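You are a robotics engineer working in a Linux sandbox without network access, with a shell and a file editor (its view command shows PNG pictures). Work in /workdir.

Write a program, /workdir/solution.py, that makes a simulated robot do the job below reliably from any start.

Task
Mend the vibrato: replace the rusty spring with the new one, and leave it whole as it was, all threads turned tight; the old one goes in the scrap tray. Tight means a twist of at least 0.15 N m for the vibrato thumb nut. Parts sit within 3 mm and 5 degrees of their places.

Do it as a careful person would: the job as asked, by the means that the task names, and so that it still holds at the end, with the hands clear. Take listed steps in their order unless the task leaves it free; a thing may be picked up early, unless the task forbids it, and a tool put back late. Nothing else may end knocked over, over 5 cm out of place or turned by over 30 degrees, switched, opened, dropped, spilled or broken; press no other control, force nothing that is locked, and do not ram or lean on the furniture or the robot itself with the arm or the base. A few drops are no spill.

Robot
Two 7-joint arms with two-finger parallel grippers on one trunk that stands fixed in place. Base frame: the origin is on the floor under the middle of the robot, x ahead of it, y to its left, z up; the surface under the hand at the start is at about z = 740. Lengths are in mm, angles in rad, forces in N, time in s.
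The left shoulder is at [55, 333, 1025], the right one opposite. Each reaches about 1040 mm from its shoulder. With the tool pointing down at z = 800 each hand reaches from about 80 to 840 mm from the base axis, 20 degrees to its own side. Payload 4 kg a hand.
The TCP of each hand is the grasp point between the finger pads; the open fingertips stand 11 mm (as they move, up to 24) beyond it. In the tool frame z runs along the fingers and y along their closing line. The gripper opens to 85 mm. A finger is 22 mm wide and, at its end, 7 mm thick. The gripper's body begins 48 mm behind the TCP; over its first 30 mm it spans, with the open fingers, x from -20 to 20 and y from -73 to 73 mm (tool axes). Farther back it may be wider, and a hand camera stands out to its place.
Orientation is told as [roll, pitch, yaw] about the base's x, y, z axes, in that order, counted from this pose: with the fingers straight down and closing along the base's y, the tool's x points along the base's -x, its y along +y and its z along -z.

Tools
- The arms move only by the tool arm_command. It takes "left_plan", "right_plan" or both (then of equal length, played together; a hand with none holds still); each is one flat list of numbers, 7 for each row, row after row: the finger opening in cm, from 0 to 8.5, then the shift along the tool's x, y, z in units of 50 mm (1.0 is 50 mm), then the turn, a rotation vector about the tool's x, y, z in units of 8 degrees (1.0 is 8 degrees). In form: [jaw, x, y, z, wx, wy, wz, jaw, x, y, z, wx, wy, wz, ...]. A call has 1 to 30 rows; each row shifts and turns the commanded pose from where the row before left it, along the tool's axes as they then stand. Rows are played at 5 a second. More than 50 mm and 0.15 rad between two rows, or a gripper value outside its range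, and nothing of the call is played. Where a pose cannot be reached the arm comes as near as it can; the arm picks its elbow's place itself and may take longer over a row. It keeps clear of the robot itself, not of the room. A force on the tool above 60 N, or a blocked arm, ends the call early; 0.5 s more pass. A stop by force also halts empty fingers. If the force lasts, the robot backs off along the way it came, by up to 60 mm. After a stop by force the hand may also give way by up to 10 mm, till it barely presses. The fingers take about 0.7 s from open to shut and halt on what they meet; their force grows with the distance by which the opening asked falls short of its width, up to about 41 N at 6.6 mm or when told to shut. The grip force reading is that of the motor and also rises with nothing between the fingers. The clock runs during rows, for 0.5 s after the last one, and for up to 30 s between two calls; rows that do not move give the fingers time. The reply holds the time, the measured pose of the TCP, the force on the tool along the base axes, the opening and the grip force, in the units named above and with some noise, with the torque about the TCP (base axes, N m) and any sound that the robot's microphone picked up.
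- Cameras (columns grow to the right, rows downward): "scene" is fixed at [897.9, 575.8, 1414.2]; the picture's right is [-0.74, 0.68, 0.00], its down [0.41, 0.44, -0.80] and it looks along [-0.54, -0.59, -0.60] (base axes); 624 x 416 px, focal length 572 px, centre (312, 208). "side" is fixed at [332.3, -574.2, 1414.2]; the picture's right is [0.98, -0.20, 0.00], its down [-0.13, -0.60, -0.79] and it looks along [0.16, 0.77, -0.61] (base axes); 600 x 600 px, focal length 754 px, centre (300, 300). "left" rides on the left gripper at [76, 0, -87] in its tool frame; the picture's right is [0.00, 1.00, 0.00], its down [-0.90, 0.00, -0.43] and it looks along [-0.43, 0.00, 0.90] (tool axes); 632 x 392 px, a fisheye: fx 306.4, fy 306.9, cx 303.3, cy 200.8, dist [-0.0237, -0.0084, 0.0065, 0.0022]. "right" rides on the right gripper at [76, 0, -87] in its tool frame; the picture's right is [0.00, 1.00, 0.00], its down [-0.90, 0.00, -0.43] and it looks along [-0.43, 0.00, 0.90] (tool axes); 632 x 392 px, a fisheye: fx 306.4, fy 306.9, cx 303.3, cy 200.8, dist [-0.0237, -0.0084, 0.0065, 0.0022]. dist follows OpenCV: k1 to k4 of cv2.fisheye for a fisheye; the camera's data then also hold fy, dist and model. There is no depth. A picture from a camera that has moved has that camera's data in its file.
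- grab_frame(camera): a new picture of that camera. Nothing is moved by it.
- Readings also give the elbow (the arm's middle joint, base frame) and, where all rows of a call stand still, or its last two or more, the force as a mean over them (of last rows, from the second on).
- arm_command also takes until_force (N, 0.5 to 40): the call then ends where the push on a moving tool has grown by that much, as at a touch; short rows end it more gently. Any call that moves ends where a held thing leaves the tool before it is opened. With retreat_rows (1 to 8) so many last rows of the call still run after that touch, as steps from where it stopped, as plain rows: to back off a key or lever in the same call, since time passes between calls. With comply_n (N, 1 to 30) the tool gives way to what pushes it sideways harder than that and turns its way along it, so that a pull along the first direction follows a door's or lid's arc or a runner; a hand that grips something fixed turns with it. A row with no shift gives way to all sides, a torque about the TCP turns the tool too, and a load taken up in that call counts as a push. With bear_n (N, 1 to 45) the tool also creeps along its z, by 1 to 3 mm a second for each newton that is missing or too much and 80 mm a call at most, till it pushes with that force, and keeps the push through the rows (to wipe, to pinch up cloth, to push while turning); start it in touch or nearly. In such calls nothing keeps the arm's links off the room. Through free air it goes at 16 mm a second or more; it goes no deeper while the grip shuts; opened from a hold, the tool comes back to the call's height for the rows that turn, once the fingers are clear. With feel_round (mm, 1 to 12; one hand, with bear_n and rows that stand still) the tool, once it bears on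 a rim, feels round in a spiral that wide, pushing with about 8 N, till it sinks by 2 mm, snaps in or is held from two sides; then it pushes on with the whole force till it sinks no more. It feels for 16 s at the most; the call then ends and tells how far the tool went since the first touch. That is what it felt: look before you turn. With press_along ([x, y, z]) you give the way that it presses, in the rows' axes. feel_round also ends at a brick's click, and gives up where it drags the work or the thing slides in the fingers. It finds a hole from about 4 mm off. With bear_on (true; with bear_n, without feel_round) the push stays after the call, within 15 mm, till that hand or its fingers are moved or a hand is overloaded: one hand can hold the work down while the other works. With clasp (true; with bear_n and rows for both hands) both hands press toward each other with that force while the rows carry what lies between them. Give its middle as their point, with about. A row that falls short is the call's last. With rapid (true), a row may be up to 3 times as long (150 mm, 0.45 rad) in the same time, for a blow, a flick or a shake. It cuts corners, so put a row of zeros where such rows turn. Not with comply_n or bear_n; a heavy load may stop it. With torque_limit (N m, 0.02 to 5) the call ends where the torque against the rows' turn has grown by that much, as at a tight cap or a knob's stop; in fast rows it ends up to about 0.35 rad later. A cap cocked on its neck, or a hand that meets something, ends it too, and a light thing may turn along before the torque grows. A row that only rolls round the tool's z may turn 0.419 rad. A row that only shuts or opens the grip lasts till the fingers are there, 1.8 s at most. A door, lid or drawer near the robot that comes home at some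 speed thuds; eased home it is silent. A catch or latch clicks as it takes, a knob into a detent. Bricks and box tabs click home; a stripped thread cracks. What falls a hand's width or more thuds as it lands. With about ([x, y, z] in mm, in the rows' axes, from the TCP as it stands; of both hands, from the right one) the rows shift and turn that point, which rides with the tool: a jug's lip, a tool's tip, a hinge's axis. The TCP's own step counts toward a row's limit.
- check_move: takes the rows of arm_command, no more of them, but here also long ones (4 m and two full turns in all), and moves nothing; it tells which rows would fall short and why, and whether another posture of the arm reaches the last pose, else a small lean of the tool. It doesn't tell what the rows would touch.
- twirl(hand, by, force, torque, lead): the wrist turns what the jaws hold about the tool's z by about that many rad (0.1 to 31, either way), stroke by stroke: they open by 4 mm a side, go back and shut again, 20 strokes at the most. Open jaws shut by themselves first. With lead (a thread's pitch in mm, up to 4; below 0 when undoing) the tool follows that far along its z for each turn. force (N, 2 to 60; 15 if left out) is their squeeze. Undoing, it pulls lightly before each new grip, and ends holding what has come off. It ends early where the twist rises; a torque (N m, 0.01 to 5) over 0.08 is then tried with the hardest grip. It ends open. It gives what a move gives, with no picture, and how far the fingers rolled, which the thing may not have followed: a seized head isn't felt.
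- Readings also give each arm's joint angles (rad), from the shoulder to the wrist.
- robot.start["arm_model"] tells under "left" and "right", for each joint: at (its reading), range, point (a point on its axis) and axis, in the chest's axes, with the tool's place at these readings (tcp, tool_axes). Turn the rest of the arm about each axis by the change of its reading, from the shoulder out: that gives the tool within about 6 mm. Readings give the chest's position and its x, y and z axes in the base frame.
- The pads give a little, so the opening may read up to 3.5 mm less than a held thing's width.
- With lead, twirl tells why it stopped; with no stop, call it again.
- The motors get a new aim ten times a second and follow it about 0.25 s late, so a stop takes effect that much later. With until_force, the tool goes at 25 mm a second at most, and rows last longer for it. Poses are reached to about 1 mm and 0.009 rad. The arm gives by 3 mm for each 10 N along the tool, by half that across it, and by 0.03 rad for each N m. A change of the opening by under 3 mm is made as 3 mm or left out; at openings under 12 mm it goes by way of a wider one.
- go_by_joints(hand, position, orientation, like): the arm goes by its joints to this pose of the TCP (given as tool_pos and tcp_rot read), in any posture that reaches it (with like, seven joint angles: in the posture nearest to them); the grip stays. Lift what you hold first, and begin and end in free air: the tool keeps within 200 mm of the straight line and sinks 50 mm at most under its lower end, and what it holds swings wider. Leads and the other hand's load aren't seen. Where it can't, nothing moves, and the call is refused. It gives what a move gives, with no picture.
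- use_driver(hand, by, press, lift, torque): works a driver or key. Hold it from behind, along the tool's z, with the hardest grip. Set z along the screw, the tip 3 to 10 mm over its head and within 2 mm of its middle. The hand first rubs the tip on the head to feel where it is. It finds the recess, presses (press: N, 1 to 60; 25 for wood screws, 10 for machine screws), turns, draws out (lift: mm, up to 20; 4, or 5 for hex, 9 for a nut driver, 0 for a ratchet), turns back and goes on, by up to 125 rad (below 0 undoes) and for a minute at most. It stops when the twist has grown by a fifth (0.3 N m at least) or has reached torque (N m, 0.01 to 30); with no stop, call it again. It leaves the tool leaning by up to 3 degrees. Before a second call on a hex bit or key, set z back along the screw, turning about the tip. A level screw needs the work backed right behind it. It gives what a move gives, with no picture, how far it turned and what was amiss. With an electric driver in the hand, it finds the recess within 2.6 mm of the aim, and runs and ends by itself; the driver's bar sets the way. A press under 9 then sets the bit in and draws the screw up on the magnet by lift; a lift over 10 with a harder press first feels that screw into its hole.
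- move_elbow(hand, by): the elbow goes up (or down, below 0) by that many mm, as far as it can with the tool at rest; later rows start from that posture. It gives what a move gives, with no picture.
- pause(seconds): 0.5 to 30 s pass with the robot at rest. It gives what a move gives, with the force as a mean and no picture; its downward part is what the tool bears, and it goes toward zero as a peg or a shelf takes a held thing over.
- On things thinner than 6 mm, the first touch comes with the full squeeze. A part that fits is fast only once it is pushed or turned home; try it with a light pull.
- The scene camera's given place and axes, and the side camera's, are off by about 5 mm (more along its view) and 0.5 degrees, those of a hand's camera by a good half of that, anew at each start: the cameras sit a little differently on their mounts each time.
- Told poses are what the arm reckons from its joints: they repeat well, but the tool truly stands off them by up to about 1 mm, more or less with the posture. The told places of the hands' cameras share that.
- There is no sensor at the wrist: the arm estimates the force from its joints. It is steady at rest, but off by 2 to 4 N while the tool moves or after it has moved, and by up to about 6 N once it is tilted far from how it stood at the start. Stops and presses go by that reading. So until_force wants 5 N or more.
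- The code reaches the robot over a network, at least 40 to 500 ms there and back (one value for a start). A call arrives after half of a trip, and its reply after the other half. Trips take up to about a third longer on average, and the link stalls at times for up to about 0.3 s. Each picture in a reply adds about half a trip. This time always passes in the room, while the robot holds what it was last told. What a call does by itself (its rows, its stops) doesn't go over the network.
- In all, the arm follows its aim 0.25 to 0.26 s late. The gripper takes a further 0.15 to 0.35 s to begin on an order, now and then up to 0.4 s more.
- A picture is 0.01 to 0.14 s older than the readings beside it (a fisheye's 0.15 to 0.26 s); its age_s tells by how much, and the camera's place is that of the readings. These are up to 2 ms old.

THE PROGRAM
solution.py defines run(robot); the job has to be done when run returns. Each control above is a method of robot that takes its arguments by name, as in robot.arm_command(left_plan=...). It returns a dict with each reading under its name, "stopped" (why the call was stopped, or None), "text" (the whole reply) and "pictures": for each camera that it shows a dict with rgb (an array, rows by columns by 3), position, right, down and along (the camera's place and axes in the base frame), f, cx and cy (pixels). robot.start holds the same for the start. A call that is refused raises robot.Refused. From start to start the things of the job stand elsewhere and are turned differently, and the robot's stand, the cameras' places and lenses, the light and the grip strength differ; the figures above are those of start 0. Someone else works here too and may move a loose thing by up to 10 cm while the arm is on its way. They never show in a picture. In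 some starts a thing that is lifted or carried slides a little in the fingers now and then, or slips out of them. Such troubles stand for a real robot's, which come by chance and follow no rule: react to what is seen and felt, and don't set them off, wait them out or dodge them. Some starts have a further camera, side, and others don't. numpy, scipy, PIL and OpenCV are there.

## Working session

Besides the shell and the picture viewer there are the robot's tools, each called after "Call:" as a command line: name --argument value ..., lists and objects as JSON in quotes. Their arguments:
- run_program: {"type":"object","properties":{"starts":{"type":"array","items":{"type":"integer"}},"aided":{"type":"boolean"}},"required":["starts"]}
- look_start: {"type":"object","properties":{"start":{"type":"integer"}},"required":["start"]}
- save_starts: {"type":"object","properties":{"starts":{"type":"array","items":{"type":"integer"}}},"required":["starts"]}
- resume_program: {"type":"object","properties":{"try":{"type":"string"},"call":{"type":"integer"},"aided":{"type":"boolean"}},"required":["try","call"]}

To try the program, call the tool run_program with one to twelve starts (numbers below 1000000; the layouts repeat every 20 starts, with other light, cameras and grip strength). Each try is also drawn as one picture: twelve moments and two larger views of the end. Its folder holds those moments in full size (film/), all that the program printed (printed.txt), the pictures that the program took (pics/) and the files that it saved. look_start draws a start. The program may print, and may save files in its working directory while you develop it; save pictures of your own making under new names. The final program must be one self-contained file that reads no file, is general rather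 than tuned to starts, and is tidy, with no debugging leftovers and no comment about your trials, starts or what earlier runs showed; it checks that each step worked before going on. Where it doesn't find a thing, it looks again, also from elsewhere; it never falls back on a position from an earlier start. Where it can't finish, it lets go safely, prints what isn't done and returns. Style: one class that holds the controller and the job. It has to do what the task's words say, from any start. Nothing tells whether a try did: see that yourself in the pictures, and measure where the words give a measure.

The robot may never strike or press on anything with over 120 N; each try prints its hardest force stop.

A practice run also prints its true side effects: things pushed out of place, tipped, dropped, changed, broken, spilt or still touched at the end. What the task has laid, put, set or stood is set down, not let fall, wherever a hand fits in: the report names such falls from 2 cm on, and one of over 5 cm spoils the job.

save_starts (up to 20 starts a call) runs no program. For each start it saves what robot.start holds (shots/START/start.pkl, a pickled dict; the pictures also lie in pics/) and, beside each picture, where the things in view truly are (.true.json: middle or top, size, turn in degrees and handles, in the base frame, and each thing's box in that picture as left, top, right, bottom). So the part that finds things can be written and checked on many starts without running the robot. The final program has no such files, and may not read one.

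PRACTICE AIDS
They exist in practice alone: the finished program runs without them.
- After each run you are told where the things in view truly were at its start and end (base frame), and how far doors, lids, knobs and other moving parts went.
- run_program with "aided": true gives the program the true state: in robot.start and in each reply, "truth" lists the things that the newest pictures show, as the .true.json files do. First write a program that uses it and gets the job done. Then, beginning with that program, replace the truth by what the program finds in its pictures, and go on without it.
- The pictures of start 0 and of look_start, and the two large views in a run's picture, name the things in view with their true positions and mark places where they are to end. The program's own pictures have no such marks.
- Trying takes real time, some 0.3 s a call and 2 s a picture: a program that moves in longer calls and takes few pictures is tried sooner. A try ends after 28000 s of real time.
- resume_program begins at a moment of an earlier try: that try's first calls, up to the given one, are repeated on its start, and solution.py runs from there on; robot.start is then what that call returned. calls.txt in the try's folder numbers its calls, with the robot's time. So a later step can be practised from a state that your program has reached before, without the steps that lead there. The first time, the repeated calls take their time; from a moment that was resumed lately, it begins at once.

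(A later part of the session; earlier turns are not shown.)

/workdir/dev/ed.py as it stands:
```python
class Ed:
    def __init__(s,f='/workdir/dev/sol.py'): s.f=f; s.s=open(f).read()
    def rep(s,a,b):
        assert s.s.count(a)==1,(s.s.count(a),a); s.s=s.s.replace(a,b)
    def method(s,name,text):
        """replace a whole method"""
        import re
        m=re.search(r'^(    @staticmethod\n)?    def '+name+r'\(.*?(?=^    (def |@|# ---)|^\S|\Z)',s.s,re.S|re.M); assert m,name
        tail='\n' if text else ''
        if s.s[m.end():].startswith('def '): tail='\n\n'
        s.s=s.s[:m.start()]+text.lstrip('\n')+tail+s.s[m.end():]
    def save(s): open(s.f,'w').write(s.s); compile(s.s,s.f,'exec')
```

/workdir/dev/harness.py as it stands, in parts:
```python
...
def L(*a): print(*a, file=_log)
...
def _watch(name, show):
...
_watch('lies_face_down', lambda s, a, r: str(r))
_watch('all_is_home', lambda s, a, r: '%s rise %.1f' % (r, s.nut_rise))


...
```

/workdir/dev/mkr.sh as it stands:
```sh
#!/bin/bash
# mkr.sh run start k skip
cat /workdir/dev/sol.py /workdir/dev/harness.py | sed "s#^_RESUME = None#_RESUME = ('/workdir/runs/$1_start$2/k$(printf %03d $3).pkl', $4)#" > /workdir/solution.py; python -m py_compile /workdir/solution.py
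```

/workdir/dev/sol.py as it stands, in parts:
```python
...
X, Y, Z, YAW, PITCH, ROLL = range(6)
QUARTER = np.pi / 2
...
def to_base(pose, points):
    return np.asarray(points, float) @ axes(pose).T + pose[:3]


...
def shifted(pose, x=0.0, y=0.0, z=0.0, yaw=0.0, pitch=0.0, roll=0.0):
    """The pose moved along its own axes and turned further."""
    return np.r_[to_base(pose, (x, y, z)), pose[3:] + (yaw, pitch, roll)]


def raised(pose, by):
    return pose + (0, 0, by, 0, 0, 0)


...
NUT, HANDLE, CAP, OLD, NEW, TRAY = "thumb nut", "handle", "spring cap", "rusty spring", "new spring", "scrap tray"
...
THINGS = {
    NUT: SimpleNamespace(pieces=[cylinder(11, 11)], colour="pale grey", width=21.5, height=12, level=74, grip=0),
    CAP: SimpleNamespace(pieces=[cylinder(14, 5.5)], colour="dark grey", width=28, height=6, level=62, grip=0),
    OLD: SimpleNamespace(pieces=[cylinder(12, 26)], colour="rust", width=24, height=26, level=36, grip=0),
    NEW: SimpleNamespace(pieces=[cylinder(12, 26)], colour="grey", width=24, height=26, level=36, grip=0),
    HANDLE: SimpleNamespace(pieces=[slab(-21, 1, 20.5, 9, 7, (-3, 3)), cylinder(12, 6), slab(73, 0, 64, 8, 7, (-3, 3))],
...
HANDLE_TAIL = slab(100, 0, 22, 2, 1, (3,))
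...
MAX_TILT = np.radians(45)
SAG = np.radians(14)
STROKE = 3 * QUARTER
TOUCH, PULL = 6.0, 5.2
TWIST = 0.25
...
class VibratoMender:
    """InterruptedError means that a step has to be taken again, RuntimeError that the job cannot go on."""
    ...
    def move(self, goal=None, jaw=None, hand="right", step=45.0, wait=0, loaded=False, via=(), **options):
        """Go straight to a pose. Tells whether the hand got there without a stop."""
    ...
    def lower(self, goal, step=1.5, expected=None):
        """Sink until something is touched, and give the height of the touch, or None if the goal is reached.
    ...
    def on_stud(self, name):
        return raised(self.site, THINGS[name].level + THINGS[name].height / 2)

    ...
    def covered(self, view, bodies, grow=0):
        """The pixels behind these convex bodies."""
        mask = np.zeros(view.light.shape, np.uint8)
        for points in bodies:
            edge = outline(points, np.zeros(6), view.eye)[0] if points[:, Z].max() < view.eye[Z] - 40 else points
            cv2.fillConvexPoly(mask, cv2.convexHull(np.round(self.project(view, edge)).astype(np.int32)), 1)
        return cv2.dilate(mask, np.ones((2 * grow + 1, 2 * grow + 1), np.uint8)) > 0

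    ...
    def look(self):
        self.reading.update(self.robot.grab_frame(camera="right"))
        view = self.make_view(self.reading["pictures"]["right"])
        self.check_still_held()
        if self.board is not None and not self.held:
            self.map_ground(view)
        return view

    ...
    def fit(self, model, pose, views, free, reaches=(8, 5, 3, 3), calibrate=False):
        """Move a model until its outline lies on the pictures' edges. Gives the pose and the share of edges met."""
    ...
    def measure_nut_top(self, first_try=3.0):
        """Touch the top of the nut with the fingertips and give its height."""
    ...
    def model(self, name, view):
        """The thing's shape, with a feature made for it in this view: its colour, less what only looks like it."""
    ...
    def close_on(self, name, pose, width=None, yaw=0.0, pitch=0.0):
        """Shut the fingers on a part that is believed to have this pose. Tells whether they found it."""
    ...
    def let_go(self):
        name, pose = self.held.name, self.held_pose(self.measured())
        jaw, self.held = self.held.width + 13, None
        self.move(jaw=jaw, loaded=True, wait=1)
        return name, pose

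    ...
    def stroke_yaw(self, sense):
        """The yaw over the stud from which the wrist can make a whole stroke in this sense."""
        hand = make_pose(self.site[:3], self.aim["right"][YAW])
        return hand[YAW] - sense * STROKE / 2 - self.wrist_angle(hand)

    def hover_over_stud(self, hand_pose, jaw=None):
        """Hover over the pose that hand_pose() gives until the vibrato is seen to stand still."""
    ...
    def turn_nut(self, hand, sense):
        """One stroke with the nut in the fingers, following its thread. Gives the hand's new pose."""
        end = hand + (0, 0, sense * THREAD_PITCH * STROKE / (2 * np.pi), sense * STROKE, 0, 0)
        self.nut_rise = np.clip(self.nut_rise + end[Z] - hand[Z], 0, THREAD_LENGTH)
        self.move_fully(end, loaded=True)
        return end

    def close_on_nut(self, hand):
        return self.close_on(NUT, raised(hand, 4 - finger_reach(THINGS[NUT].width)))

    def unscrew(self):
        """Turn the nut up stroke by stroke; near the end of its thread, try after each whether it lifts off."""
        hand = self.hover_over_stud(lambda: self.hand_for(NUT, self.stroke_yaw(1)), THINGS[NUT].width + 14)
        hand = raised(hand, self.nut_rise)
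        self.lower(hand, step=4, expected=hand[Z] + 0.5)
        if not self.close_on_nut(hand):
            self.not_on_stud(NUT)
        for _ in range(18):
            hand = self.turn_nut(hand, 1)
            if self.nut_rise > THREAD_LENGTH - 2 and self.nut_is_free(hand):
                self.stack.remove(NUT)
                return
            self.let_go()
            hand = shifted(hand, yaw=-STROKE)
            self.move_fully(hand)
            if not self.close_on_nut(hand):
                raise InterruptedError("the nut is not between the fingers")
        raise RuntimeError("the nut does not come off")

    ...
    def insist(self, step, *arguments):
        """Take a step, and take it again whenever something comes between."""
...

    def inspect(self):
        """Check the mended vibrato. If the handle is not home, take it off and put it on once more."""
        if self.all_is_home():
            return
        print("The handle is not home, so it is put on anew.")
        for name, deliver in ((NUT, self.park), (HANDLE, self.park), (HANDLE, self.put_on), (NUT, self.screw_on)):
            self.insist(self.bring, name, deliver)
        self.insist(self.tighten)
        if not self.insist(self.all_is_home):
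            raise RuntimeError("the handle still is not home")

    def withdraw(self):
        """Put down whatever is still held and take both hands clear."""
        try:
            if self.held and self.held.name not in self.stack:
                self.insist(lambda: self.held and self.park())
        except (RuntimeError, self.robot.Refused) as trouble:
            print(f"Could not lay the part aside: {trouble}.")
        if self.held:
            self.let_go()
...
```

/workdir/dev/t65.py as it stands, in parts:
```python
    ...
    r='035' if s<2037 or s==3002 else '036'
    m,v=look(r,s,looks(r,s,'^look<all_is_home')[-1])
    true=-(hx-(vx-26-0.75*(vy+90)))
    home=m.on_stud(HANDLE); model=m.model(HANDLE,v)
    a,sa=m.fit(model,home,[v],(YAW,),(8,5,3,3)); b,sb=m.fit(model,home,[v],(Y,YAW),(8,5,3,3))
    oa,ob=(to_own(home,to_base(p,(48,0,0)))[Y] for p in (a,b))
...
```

View /tmp/a.png

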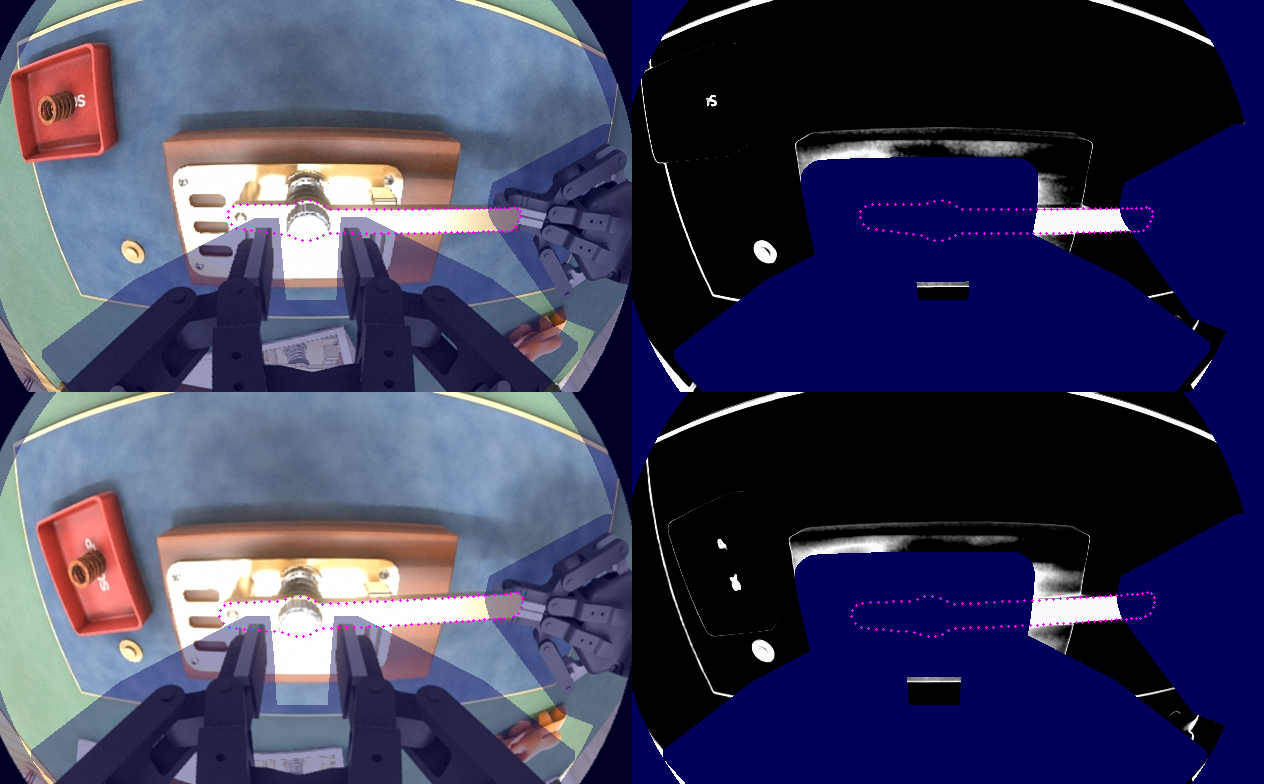

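```bash
cd /workdir/dev; cat > /tmp/e1.py <<'EOF'
from ed import Ed
e=Ed()
e.rep('''SAG = np.radians(14)
''','''SAG = np.radians(14)
IN_LINE, NEARLY_IN_LINE = np.radians([1.9, 3.3])
''')
e.rep('''    def unscrew(self):
        """Turn the nut up stroke by stroke; near the end of its thread, try after each whether it lifts off."""
        hand = self.hover_over_stud(lambda: self.hand_for(NUT, self.stroke_yaw(1)), THINGS[NUT].width + 14)
        hand = raised(hand, self.nut_rise)
        self.lower(hand, step=4, expected=hand[Z] + 0.5)
        if not''','''    def reach_for_nut(self):
        """Bring the open fingers round the nut, ready for a stroke that undoes it. Gives the hand's pose."""
        hand = self.hover_over_stud(lambda: self.hand_for(NUT, self.stroke_yaw(1)), THINGS[NUT].width + 14)
        hand = raised(hand, self.nut_rise)
        self.lower(hand, step=4, expected=hand[Z] + 0.5)
        return hand

    def unscrew(self):
        """Turn the nut up stroke by stroke; near the end of its thread, try after each whether it lifts off."""
        hand = self.reach_for_nut()
        if not''')
e.method("all_is_home",'''
    def handle_swing(self):
        """How far the handle is turned out of line; endless if its tail is not seen or the nut is not felt home."""
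        self.hover_over_stud(lambda: self.hand_for(NUT, self.site[YAW] - QUARTER))
        view, home = self.look(), self.on_stud(HANDLE)
        pose, _ = self.fit(self.model(HANDLE, view), home, [view], (YAW,), (14, 8, 5, 3, 3))
        tail = view.features[HANDLE][self.covered(view, [to_base(pose, HANDLE_TAIL)])]
        self.nut_rise = max(0.0, self.measure_nut_top() - self.on_stud(NUT)[Z] - THINGS[NUT].height / 2)
        is_home = self.nut_rise < 2 and (tail > 50).sum() >= (tail < 50).sum() / 2
        return abs(pose[YAW] - home[YAW]) if is_home else np.inf

    def slacken_nut(self):
        if self.held:
            self.let_go()
        hand = self.reach_for_nut()
        if not self.close_on_nut(hand):
            raise InterruptedError("the nut is not between the fingers")
        self.turn_nut(hand, 1)
        self.let_go()
        self.move(raised(self.aim["right"], 30))

    def straighten_handle(self):
        """Shut the fingers on the loose handle where it ought to lie."""
        hand = self.hover_over_stud(lambda: shifted(self.hand_for(HANDLE), 35), THINGS[HANDLE].width + 30)
        self.lower(hand, step=4, expected=hand[Z] + 0.5)
        if not self.close_on(HANDLE, self.on_stud(HANDLE)):
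            raise InterruptedError("the handle is not between the fingers")
        self.let_go()
        self.move(raised(hand, 30))
''')
e.method("inspect",'''
    def inspect(self):
        """Check the mended vibrato. Straighten a handle that has swung aside, and refit one that is not home."""
        for allowed in (IN_LINE, IN_LINE, NEARLY_IN_LINE):
            swing = self.insist(self.handle_swing)
            if swing < allowed:
                return
            if allowed == NEARLY_IN_LINE:
                raise RuntimeError("the handle still is not home")
            if np.isfinite(swing):
                print(f"The handle is {np.degrees(swing):.1f} degrees out of line, so it is straightened.")
                self.insist(self.slacken_nut)
                self.insist(self.straighten_handle)
            else:
                print("The handle is not home, so it is put on anew.")
                for part in ((NUT, self.park), (HANDLE, self.park), (HANDLE, self.put_on), (NUT, self.screw_on)):
                    self.insist(self.bring, *part)
            self.insist(self.tighten)
''')
e.save()
e=Ed('/workdir/dev/harness.py')
e.rep("""_watch('all_is_home', lambda s, a, r: '%s rise %.1f' % (r, s.nut_rise))
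""","""_SWING = 0
_hs, _sh, _hf = VibratoMender.handle_swing, VibratoMender.straighten_handle, VibratoMender.hand_for
def handle_swing(self):
    r = _hs(self)
    if _SWING and not hasattr(self, 'swung'): self.swung = _SWING * self.robot.rng.choice([-1, 1]); L('!! INJECTED swing', self.swung, np.degrees(r)); return 0.06
    return r
def straighten_handle(self): _sh(self); self.swung = 0
def hand_for(self, name, *a, **k): return shifted(_hf(self, name, *a, **k), 0, getattr(self, 'swung', 0) * (name == HANDLE))
VibratoMender.handle_swing, VibratoMender.straighten_handle, VibratoMender.hand_for = handle_swing, straighten_handle, hand_for
_watch('handle_swing', lambda s, a, r: '%.2f rise %.1f' % (np.degrees(r), s.nut_rise))
""")
e.save()
EOF
python - <<'EOF'
import sys; sys.path.insert(0,'.'); exec(open('/tmp/e1.py').read())
EOF
awk 'length>120' sol.py; sed -i "s/a,sa=m.fit(model,home,\[v\],(YAW,),(8,5,3,3))/a,sa=m.fit(model,home,[v],(YAW,),(14,8,5,3,3))/" t65.py; python t65.py | tail -1
grep -nE 'LOOK' ../runs/036_start2039/log.txt | tail -3 | cut -c1-100;  grep -nE 'LOOK' ../runs/036_start2041/log.txt | tail -3 | cut -c1-100
```

```text
[ 0.02 -0.2  -0.52] [0.76 0.55 1.02] [0.47 1.17] [1.   0.79 0.17]
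334:224 LOOK look<check_vibrato<hover_over_stud 
358:240 LOOK look<check_vibrato<hover_over_stud 
360:241 LOOK look<all_is_home<inspect 
302:210 LOOK look<check_vibrato<hover_over_stud 
326:226 LOOK look<check_vibrato<hover_over_stud 
328:227 LOOK look<all_is_home<inspect 
```

```bash
cd /workdir/dev; ./mkr.sh 036 2039 241 11; sed -i 's/^_SWING = 0/_SWING = 6/' ../solution.py
```

```text
(no output)
```

Call:
resume_program --try "036_start2039" --call 241 --aided true

```text
start 2039: the program ran to its end; ended at 681 s after 47 calls; force stops 0; side effects: none; picture: runs/038_start2039/film.png
truly, at the start (base frame, mm): spring middle [663.0, 18.0, 766.0], turned -123.0 degrees; spring cap middle [520.0, 105.0, 818.0], turned -90.0 degrees; vibrato handle middle [520.0, 153.0, 824.0], turned -90.0 degrees; vibrato thumb nut middle [520.0, 105.0, 833.0], turned -90.0 degrees; rusty spring middle [520.0, 105.0, 802.0], turned -90.0 degrees; scrap tray top [509.0, -92.0, 757.0], turned -63.0 degrees; red scrap dish middle [509.0, -92.0, 766.0], turned -63.0 degrees; spring vibrato middle [546.0, 110.0, 793.0], turned -90.0 degrees; vibrato work board middle [526.0, 135.0, 750.0], turned -90.0 degrees
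truly, at the end (base frame, mm): spring middle [521.0, 100.0, 802.0], turned 139.0 degrees; spring cap middle [521.0, 100.0, 818.0], turned -68.0 degrees; vibrato handle middle [518.0, 148.0, 824.0], turned -87.0 degrees; vibrato thumb nut middle [521.0, 101.0, 833.0], turned 64.0 degrees; rusty spring middle [512.0, -93.0, 770.0], turned -63.0 degrees; scrap tray top [509.0, -92.0, 757.0], turned -63.0 degrees; spring vibrato middle [547.0, 106.0, 793.0], turned -89.0 degrees; vibrato work board middle [526.0, 135.0, 750.0], turned -90.0 degrees; red scrap dish middle [509.0, -92.0, 766.0], turned -63.0 degrees; flannel middle [815.0, 433.0, 760.0], its own corners [[810.0, 536.0, 741.0], [749.0, 426.0, 742.0], [820.0, 309.0, 754.0], [885.0, 530.0, 741.0]], 30% lying open; vibrato leaflet middle [844.0, -35.0, 873.0], turned -97.0 degrees
The handle is 3.4 degrees out of line, so it is straightened.
The vibrato is mended.
```

```bash
cd /workdir/runs; grep -E 'handle_swing |!!|LOOK look<handle_swing|slacken|straighten| twi |DONE' 038_start2039/log.txt | sed -E 's/new\[[^]]*\] y\S+ t\S+ //; s/cap\[[^]]*\] y\S+ t\S+ //; s/old\[[^]]*\] y\S+ t\S+ //; s/tray\[.*//' | cut -c1-210
```

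```text
243 t574 travel<hover_over_stud<handle_swing r arm [520.5 102.3 871.7 | 0.7 -0.2 0.0] F [-0.1, -0.1, 1.4] w 31.6 q7 2.115     
245 LOOK look<handle_swing<handle_swing handle[521, 150, 824] y-90 t0 nut[521, 103, 833] y65 t0 vib[547, 108, 793] y-90 t0 
246 t575 measure_nut_top<handle_swing<handle_swing r arm [520.3 101.5 888.3 | 0.7 -0.2 0.0] F [0.0, 0.5, 0.1] w 11.6 q7 2.124     
247 t577 measure_nut_top<handle_swing<handle_swing r arm [520.5 101.9 865.9 | 0.7 -0.1 0.0] F [1.4, 0.6, 0.4] w 11.6 q7 2.114     
248 t580 lower<measure_nut_top<handle_swing r arm [520.5 102.1 863.1 | 0.7 -0.1 0.0] F [1.1, 1.2, 1.7] w 11.6 q7 2.114 STOP stopped in row 9 (right hand): the force on the tool changed by as much as was asked; 
249 t581 lower<measure_nut_top<handle_swing r arm [520.4 102.0 863.2 | 0.7 -0.1 0.0] F [1.0, 1.4, 1.4] w 11.6 q7 2.114 STOP stopped in row 5 (right hand): the force on the tool changed by as much as was asked; 
250 t582 measure_nut_top<handle_swing<handle_swing r arm [520.4 102.3 903.2 | 0.7 -0.2 0.1] F [0.1, 0.3, -0.6] w 11.6 q7 2.133     
!! INJECTED swing 6 1.1153162914836736
   > handle_swing 3.44 rise 0.0
   > insist DONE ['wrapped']
254 t592 lower<reach_for_nut<slacken_nut r arm [520.8 101.8 852.8 | 88.5 0.0 -0.1] F [1.2, 1.0, 0.1] w 35.6 q7 -2.166     
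255 t594 close_on<close_on_nut<slacken_nut r arm [520.6 101.7 852.8 | 88.5 0.0 -0.1] F [1.4, 1.3, 0.2] w 20.4 q7 -2.166     
256 t599 turn_nut<slacken_nut<skipping r arm [520.8 101.4 853.7 | -1.3 0.0 -0.1] F [-1.9, -0.8, -3.7] w 20.4 q7 1.885     
257 t601 let_go<slacken_nut<skipping r arm [520.7 101.4 853.7 | -1.0 0.0 -0.1] F [1.2, -0.4, -1.0] w 34.5 q7 1.89     
258 t602 slacken_nut<skipping<inspect r arm [520.6 101.9 884.3 | -1.5 0.0 -0.1] F [1.5, 0.5, -1.2] w 34.5 q7 1.906     
   > insist DONE ['slacken_nut']
259 t608 travel<hover_over_stud<straighten_handle r arm [514.4 163.4 871.6 | 122.2 -0.1 0.1] F [0.3, -0.1, -0.9] w 45.6 q7 -1.99     
260 t610 travel<hover_over_stud<straighten_handle r arm [513.8 171.9 870.6 | 90.9 -0.1 0.0] F [-0.4, 1.3, 0.8] w 45.6 q7 -2.501     
263 t612 travel<hover_over_stud<straighten_handle r arm [514.6 169.5 870.3 | 91.5 -0.1 0.0] F [-0.6, 2.5, -0.4] w 45.6 q7 -2.491     
265 t614 lower<straighten_handle<straighten_handle r arm [515.0 170.2 846.2 | 91.5 0.0 0.1] F [0.0, 1.1, 0.2] w 45.6 q7 -2.494     
266 t616 close_on<straighten_handle<straighten_handle r arm [517.1 170.1 847.3 | 91.9 -0.1 -0.3] F [3.9, 3.1, 0.3] w 15.2 q7 -2.487     
267 t617 let_go<straighten_handle<straighten_handle r arm [515.2 170.2 847.0 | 91.6 0.2 0.1] F [1.2, 0.6, -0.4] w 28.3 q7 -2.492     
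268 t618 straighten_handle<straighten_handle<skipping r arm [515.3 170.4 877.3 | 91.6 0.1 0.0] F [0.5, 1.6, -1.0] w 28.3 q7 -2.494     
   > insist DONE ['straighten_handle']
273 t648 twirl_nut<tighten<skipping r twi [521.2 100.7 853.3 | 135.2 -0.1 -0.1] F [1.5, 1.9, 0.7] w 31.6 q7 -1.642 STOP the twist at the wrist rose to the torque asked for   4.573 
275 t661 twirl_nut<tighten<skipping r twi [521.9 100.2 853.4 | 132.3 -0.2 -0.1] F [0.0, 0.8, -0.2] w 31.6 q7 -1.681 STOP the twist at the wrist rose to the torque asked for   0.035 
   > insist DONE ['wrapped']
277 t668 travel<hover_over_stud<handle_swing r arm [521.8 99.9 871.3 | 1.8 -0.1 -0.1] F [2.4, 0.3, 0.3] w 31.6 q7 2.0     
279 LOOK look<handle_swing<handle_swing handle[518, 148, 824] y-87 t0 nut[521, 101, 833] y64 t0 vib[547, 106, 793] y-89 t0 
280 t670 measure_nut_top<handle_swing<handle_swing r arm [521.5 99.6 888.3 | 1.8 -0.1 -0.1] F [1.7, 0.7, -0.5] w 11.6 q7 2.011     
281 t672 measure_nut_top<handle_swing<handle_swing r arm [521.2 100.1 866.2 | 1.8 -0.1 -0.1] F [1.6, 0.4, 0.5] w 11.6 q7 1.995     
282 t674 lower<measure_nut_top<handle_swing r arm [521.1 99.7 863.0 | 1.8 -0.1 -0.1] F [1.5, 0.7, 1.5] w 11.6 q7 1.995 STOP stopped in row 10 (right hand): the force on the tool changed by as much as was asked;
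283 t676 lower<measure_nut_top<handle_swing r arm [521.1 99.7 863.0 | 1.8 -0.1 -0.1] F [1.4, 1.0, 1.4] w 11.6 q7 1.995 STOP stopped in row 6 (right hand): the force on the tool changed by as much as was asked; 
284 t677 measure_nut_top<handle_swing<handle_swing r arm [520.6 99.2 902.7 | 1.8 -0.1 -0.1] F [0.4, -0.3, -1.2] w 11.6 q7 2.025     
   > handle_swing 1.27 rise 0.0
   > insist DONE ['wrapped']
   > insist DONE ['inspect']
```

```bash
cd /workdir/dev; python - <<'EOF'
import sys; sys.path.insert(0,'.')
from ed import Ed
e=Ed('/workdir/dev/harness.py')
e.rep("""def hand_for(self, name, *a, **k): return shifted(_hf(self, name, *a, **k), 0, getattr(self, 'swung', 0) * (name == HANDLE))
""","""def hand_for(self, name, *a, **k):
    t = np.radians(getattr(self, 'swung', 0)) * (name == HANDLE)
    return shifted(_hf(self, name, *a, **k), 0, 35 * t, yaw=t)
""")
e.save()
EOF
./mkr.sh 036 2039 241 11; sed -i 's/^_SWING = 0/_SWING = -6/' ../solution.py
cat > sw.sh <<'EOF'
grep -E 'handle_swing [0-9i]|!!|LOOK look<handle_swing|close_on<straighten|lower<straighten| twi ' $1/log.txt | sed -E 's/new\[[^]]*\] y\S+ t\S+ //; s/cap\[[^]]*\] y\S+ t\S+ //; s/old\[[^]]*\] y\S+ t\S+ //; s/tray\[.*//' | cut -c1-200
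EOF
```

```text
(no output)
```

Call:
resume_program --try "036_start2039" --call 241 --aided true

```text
start 2039: the program ran to its end; ended at 771 s after 78 calls; force stops 0; side effects: none; picture: runs/039_start2039/film.png
truly, at the start (base frame, mm): spring middle [663.0, 18.0, 766.0], turned -123.0 degrees; spring cap middle [520.0, 105.0, 818.0], turned -90.0 degrees; vibrato handle middle [520.0, 153.0, 824.0], turned -90.0 degrees; vibrato thumb nut middle [520.0, 105.0, 833.0], turned -90.0 degrees; rusty spring middle [520.0, 105.0, 802.0], turned -90.0 degrees; scrap tray top [509.0, -92.0, 757.0], turned -63.0 degrees; red scrap dish middle [509.0, -92.0, 766.0], turned -63.0 degrees; spring vibrato middle [546.0, 110.0, 793.0], turned -90.0 degrees; vibrato work board middle [526.0, 135.0, 750.0], turned -90.0 degrees
truly, at the end (base frame, mm): spring middle [522.0, 100.0, 802.0], turned 138.0 degrees; spring cap middle [522.0, 100.0, 818.0], turned -70.0 degrees; vibrato handle middle [522.0, 148.0, 824.0], turned -90.0 degrees; vibrato thumb nut middle [522.0, 101.0, 833.0], turned 67.0 degrees; rusty spring middle [512.0, -93.0, 770.0], turned -63.0 degrees; scrap tray top [509.0, -92.0, 757.0], turned -63.0 degrees; spring vibrato middle [548.0, 106.0, 793.0], turned -90.0 degrees; vibrato work board middle [526.0, 135.0, 750.0], turned -90.0 degrees; red scrap dish middle [509.0, -92.0, 766.0], turned -63.0 degrees; flannel middle [815.0, 433.0, 760.0], its own corners [[810.0, 536.0, 741.0], [749.0, 426.0, 742.0], [820.0, 309.0, 754.0], [885.0, 530.0, 741.0]], 30% lying open; vibrato leaflet middle [844.0, -35.0, 873.0], turned -97.0 degrees
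The handle is 3.4 degrees out of line, so it is straightened.
The handle is 2.6 degrees out of line, so it is straightened.
The vibrato is mended.
```

```bash
cd /workdir/dev; bash sw.sh ../runs/039_start2039; ./mkr.sh 036 2041 227 11; sed -i 's/^_SWING = 0/_SWING = 6/' ../solution.py
```

```text
245 LOOK look<handle_swing<handle_swing handle[521, 150, 824] y-90 t0 nut[521, 103, 833] y65 t0 vib[547, 108, 793] y-90 t0 
!! INJECTED swing -6 1.1143659979938907
   > handle_swing 3.44 rise 0.0
262 t612 lower<straighten_handle<straighten_handle r arm [528.6 170.6 846.1 | 85.1 -0.2 0.0] F [1.1, 0.5, 1.0] w 45.6 q7 -2.587     
263 t613 close_on<straighten_handle<straighten_handle r arm [526.5 172.2 846.5 | 86.1 0.0 0.1] F [-1.8, 0.6, 2.4] w 15.6 q7 -2.574     
270 t645 twirl_nut<tighten<skipping r twi [522.3 101.7 854.1 | 134.5 -0.2 -0.1] F [-0.7, 0.8, -1.2] w 31.6 q7 -1.649 STOP the twist at the wrist rose to the torque asked for   4.555 
272 t657 twirl_nut<tighten<skipping r twi [522.4 101.5 853.1 | 130.5 -0.3 -0.1] F [1.4, 0.1, -0.2] w 31.6 q7 -1.705 STOP the twist at the wrist rose to the torque asked for   0.035 
276 LOOK look<handle_swing<handle_swing handle[524, 149, 824] y-92 t0 nut[522, 102, 833] y63 t0 vib[548, 107, 793] y-90 t0 
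   > handle_swing 2.58 rise 0.0
296 t705 lower<straighten_handle<straighten_handle r arm [522.3 170.5 846.3 | 91.0 -0.2 0.0] F [0.5, 1.3, 0.2] w 45.6 q7 -2.492     
297 t706 close_on<straighten_handle<straighten_handle r arm [522.3 170.5 846.5 | 90.9 -0.2 0.0] F [1.0, 1.1, 0.6] w 15.2 q7 -2.492     
304 t739 twirl_nut<tighten<skipping r twi [522.5 101.2 852.6 | 138.3 -0.1 0.0] F [1.1, 0.3, -0.5] w 31.6 q7 -1.583 STOP the twist at the wrist rose to the torque asked for   4.555 
306 t751 twirl_nut<tighten<skipping r twi [522.6 101.0 853.8 | 134.7 0.0 -0.1] F [0.9, 1.0, 0.2] w 31.6 q7 -1.634 STOP the twist at the wrist rose to the torque asked for   0.017 
310 LOOK look<handle_swing<handle_swing handle[522, 148, 824] y-90 t0 nut[522, 101, 833] y67 t0 vib[548, 106, 793] y-90 t0 
   > handle_swing 0.90 rise 0.0
```

Call:
resume_program --try "036_start2041" --call 227 --aided true

```text
start 2041: the program ran to its end; ended at 735 s after 85 calls; force stops 0; side effects: none; picture: runs/040_start2041/film.png
truly, at the start (base frame, mm): spring middle [368.0, -131.0, 766.0], turned 97.0 degrees; spring cap middle [370.0, 5.0, 818.0], turned -90.0 degrees; vibrato handle middle [370.0, 53.0, 824.0], turned -90.0 degrees; vibrato thumb nut middle [370.0, 5.0, 833.0], turned -90.0 degrees; rusty spring middle [370.0, 5.0, 802.0], turned -90.0 degrees; scrap tray top [273.0, 18.0, 757.0], turned 98.0 degrees; flannel middle [665.0, 333.0, 760.0], its own corners [[660.0, 436.0, 741.0], [599.0, 326.0, 742.0], [670.0, 209.0, 754.0], [735.0, 430.0, 741.0]], 30% lying open; spring vibrato middle [396.0, 10.0, 793.0], turned -90.0 degrees; vibrato work board middle [376.0, 35.0, 750.0], turned -90.0 degrees; vibrato leaflet middle [706.0, -83.0, 873.0],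 turned -82.0 degrees; red scrap dish middle [273.0, 18.0, 766.0], turned 98.0 degrees
truly, at the end (base frame, mm): spring middle [355.0, 3.0, 802.0], turned 83.0 degrees; spring cap middle [356.0, 3.0, 818.0], turned -91.0 degrees; vibrato handle middle [353.0, 51.0, 824.0], turned -88.0 degrees; vibrato thumb nut middle [356.0, 4.0, 833.0], turned 43.0 degrees; rusty spring middle [271.0, 19.0, 770.0], turned -82.0 degrees; scrap tray top [273.0, 18.0, 757.0], turned 98.0 degrees; spring vibrato middle [382.0, 9.0, 793.0], turned -88.0 degrees; vibrato work board middle [376.0, 35.0, 750.0], turned -90.0 degrees; red scrap dish middle [273.0, 18.0, 766.0], turned 98.0 degrees; flannel middle [665.0, 333.0, 760.0], its own corners [[660.0, 436.0, 741.0], [599.0, 326.0, 742.0], [670.0, 209.0, 754.0], [735.0, 430.0, 741.0]], 30% lying open; vibrato leaflet middle [706.0, -83.0, 873.0], turned -82.0 degrees
The handle is 3.4 degrees out of line, so it is straightened.
Trying again: the handle is not between the fingers.
The handle is 2.2 degrees out of line, so it is straightened.
The vibrato is mended.
```

```bash
cd /workdir/dev; bash sw.sh ../runs/040_start2041
```

```text
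231 LOOK look<handle_swing<handle_swing handle[362, 53, 824] y-90 t0 nut[363, 5, 833] y43 t0 vib[389, 10, 793] y-90 t0 
!! INJECTED swing 6 1.0086201856626043
   > handle_swing 3.44 rise 0.0
250 t576 lower<straighten_handle<straighten_handle r arm [351.0 73.9 845.5 | 95.8 0.2 0.1] F [0.2, -1.3, 0.0] w 45.6 q7 -2.541     
251 t578 close_on<straighten_handle<straighten_handle r arm [352.7 74.7 848.5 | 95.8 0.1 -0.3] F [1.5, -0.5, 3.8] w 7.2 q7 -2.543     
252 t579 close_on<straighten_handle<straighten_handle r arm [352.7 74.5 848.8 | 95.8 0.1 -0.4] F [-0.3, -1.0, -1.7] w 31.2 q7 -2.545     
255 t582 lower<straighten_handle<straighten_handle r arm [351.2 74.2 844.9 | 95.8 -0.2 0.0] F [-0.3, -1.9, 1.5] w 45.3 q7 -2.534     
256 t583 close_on<straighten_handle<straighten_handle r arm [352.0 74.2 845.5 | 95.5 -0.2 -0.1] F [2.3, 0.4, 1.9] w 15.6 q7 -2.538     
266 t617 twirl_nut<tighten<skipping r twi [357.5 3.6 852.7 | 160.9 -0.1 0.3] F [0.3, -2.3, 0.7] w 31.5 q7 -1.407 STOP the twist at the wrist rose to the torque asked for   4.119 
268 t630 twirl_nut<tighten<skipping r twi [356.0 4.1 853.1 | 155.1 0.2 -0.1] F [0.9, -1.7, 0.3] w 31.5 q7 -1.491 STOP the twist at the wrist rose to the torque asked for   0.035 
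272 LOOK look<handle_swing<handle_swing handle[354, 52, 824] y-86 t0 nut[358, 4, 833] y42 t0 vib[384, 10, 793] y-88 t0 
   > handle_swing 2.17 rise 0.1
289 t672 lower<straighten_handle<straighten_handle r arm [351.5 72.3 845.2 | 91.7 -0.2 0.0] F [1.1, -2.8, 1.1] w 45.6 q7 -2.658     
290 t674 close_on<straighten_handle<straighten_handle r arm [351.8 72.9 845.4 | 92.0 -0.3 -0.1] F [3.8, -2.0, 0.8] w 15.3 q7 -2.655     
297 t705 twirl_nut<tighten<skipping r twi [355.3 2.9 852.2 | 158.3 -0.1 0.1] F [-0.3, -2.0, 0.2] w 31.5 q7 -1.501 STOP the twist at the wrist rose to the torque asked for   4.119 
299 t717 twirl_nut<tighten<skipping r twi [353.6 3.7 853.3 | 156.0 -0.2 0.0] F [0.3, -1.4, 0.9] w 31.5 q7 -1.531 STOP the twist at the wrist rose to the torque asked for   0.035 
303 LOOK look<handle_swing<handle_swing handle[353, 51, 824] y-88 t0 nut[356, 4, 833] y43 t0 vib[382, 9, 793] y-88 t0 
   > handle_swing 0.82 rise 0.0
```

```bash
cd /workdir/dev && wc -l sol.py && awk 'length>120' sol.py | head; grep -n "def " sol.py | wc -l; grep -n "def straighten_handle" -A 45 sol.py
```

```text
1495 sol.py
128
1393:    def straighten_handle(self):
1394-        """Shut the fingers on the loose handle where it ought to lie."""
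1395-        hand = self.hover_over_stud(lambda: shifted(self.hand_for(HANDLE), 35), THINGS[HANDLE].width + 30)
1396-        self.lower(hand, step=4, expected=hand[Z] + 0.5)
1397-        if not self.close_on(HANDLE, self.on_stud(HANDLE)):
1398-            raise InterruptedError("the handle is not between the fingers")
1399-        self.let_go()
1400-        self.move(raised(hand, 30))
1401-
1402-    # ------------------------------------------------------------- the job
1403-
1404-    def get_hold_of(self, name):
1405-        if self.held and name in self.stack:
1406-            self.let_go()
1407-        if self.held:
1408-            return
1409-        if name not in self.stack:
1410-            self.fetch(name)
1411-        elif name == NUT:
1412-            self.unscrew()
1413-        else:
1414-            self.take_off(name)
1415-
1416-    def bring(self, name, deliver):
1417-        self.get_hold_of(name)
1418-        deliver()
1419-
1420-    def insist(self, step, *arguments):
1421-        """Take a step, and take it again whenever something comes between."""
1422-        for _ in range(14):
1423-            try:
1424-                return step(*arguments)
1425-            except InterruptedError as trouble:
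1426-                print(f"Trying again: {trouble}.")
1427-        raise RuntimeError("too many tries went wrong")
1428-
1429-    def prepare(self):
1430-        self.take_stock()
1431-        self.hover_over_stud(lambda: self.hand_for(NUT), 36)
1432-
1433-    def discard(self):
1434-        """A rusty spring that has slipped into the tray is set down anew, unless the fingers cannot get at it."""
1435-        if len(self.failures) > 2 and self.in_tray(self.where(OLD)):
1436-            self.failures, self.bumps = [], []
1437-            return self.check_scrapped()
1438-        self.bring(OLD, self.scrap)
```

```bash
cd /workdir/dev && diff sol_final1.py sol.py
```

```text
189a190
> IN_LINE, NEARLY_IN_LINE = np.radians([1.9, 3.3])
1244,1245c1245,1246
<     def unscrew(self):
<         """Turn the nut up stroke by stroke; near the end of its thread, try after each whether it lifts off."""
---
>     def reach_for_nut(self):
>         """Bring the open fingers round the nut, ready for a stroke that undoes it. Gives the hand's pose."""
1248a1250,1254
>         return hand
> 
>     def unscrew(self):
>         """Turn the nut up stroke by stroke; near the end of its thread, try after each whether it lifts off."""
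>         hand = self.reach_for_nut()
1367,1368c1373,1374
<     def all_is_home(self):
<         """See whether the tail of the handle is in line, and feel whether the nut is all the way down."""
---
>     def handle_swing(self):
>         """How far the handle is turned out of line; endless if its tail is not seen or the nut is not felt home."""
1370,1372c1376,1378
<         view = self.look()
<         self.model(HANDLE, view)
<         tail = view.features[HANDLE][self.covered(view, [to_base(self.on_stud(HANDLE), HANDLE_TAIL)])]
---
>         view, home = self.look(), self.on_stud(HANDLE)
>         pose, _ = self.fit(self.model(HANDLE, view), home, [view], (YAW,), (14, 8, 5, 3, 3))
>         tail = view.features[HANDLE][self.covered(view, [to_base(pose, HANDLE_TAIL)])]
1374c1380,1400
<         return self.nut_rise < 2 and (tail > 50).sum() >= (tail < 50).sum() / 2
---
>         is_home = self.nut_rise < 2 and (tail > 50).sum() >= (tail < 50).sum() / 2
>         return abs(pose[YAW] - home[YAW]) if is_home else np.inf
> 
>     def slacken_nut(self):
>         if self.held:
>             self.let_go()
>         hand = self.reach_for_nut()
>         if not self.close_on_nut(hand):
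>             raise InterruptedError("the nut is not between the fingers")
>         self.turn_nut(hand, 1)
>         self.let_go()
>         self.move(raised(self.aim["right"], 30))
> 
>     def straighten_handle(self):
>         """Shut the fingers on the loose handle where it ought to lie."""
>         hand = self.hover_over_stud(lambda: shifted(self.hand_for(HANDLE), 35), THINGS[HANDLE].width + 30)
>         self.lower(hand, step=4, expected=hand[Z] + 0.5)
>         if not self.close_on(HANDLE, self.on_stud(HANDLE)):
>             raise InterruptedError("the handle is not between the fingers")
>         self.let_go()
>         self.move(raised(hand, 30))
1415,1423c1441,1456
<         """Check the mended vibrato. If the handle is not home, take it off and put it on once more."""
<         if self.all_is_home():
<             return
<         print("The handle is not home, so it is put on anew.")
<         for name, deliver in ((NUT, self.park), (HANDLE, self.park), (HANDLE, self.put_on), (NUT, self.screw_on)):
<             self.insist(self.bring, name, deliver)
<         self.insist(self.tighten)
<         if not self.insist(self.all_is_home):
<             raise RuntimeError("the handle still is not home")
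---
>         """Check the mended vibrato. Straighten a handle that has swung aside, and refit one that is not home."""
>         for allowed in (IN_LINE, IN_LINE, NEARLY_IN_LINE):
>             swing = self.insist(self.handle_swing)
>             if swing < allowed:
>                 return
>             if allowed == NEARLY_IN_LINE:
>                 raise RuntimeError("the handle still is not home")
>             if np.isfinite(swing):
>                 print(f"The handle is {np.degrees(swing):.1f} degrees out of line, so it is straightened.")
>                 self.insist(self.slacken_nut)
>                 self.insist(self.straighten_handle)
>             else:
>                 print("The handle is not home, so it is put on anew.")
>                 for part in ((NUT, self.park), (HANDLE, self.park), (HANDLE, self.put_on), (NUT, self.screw_on)):
>                     self.insist(self.bring, *part)
>             self.insist(self.tighten)
```

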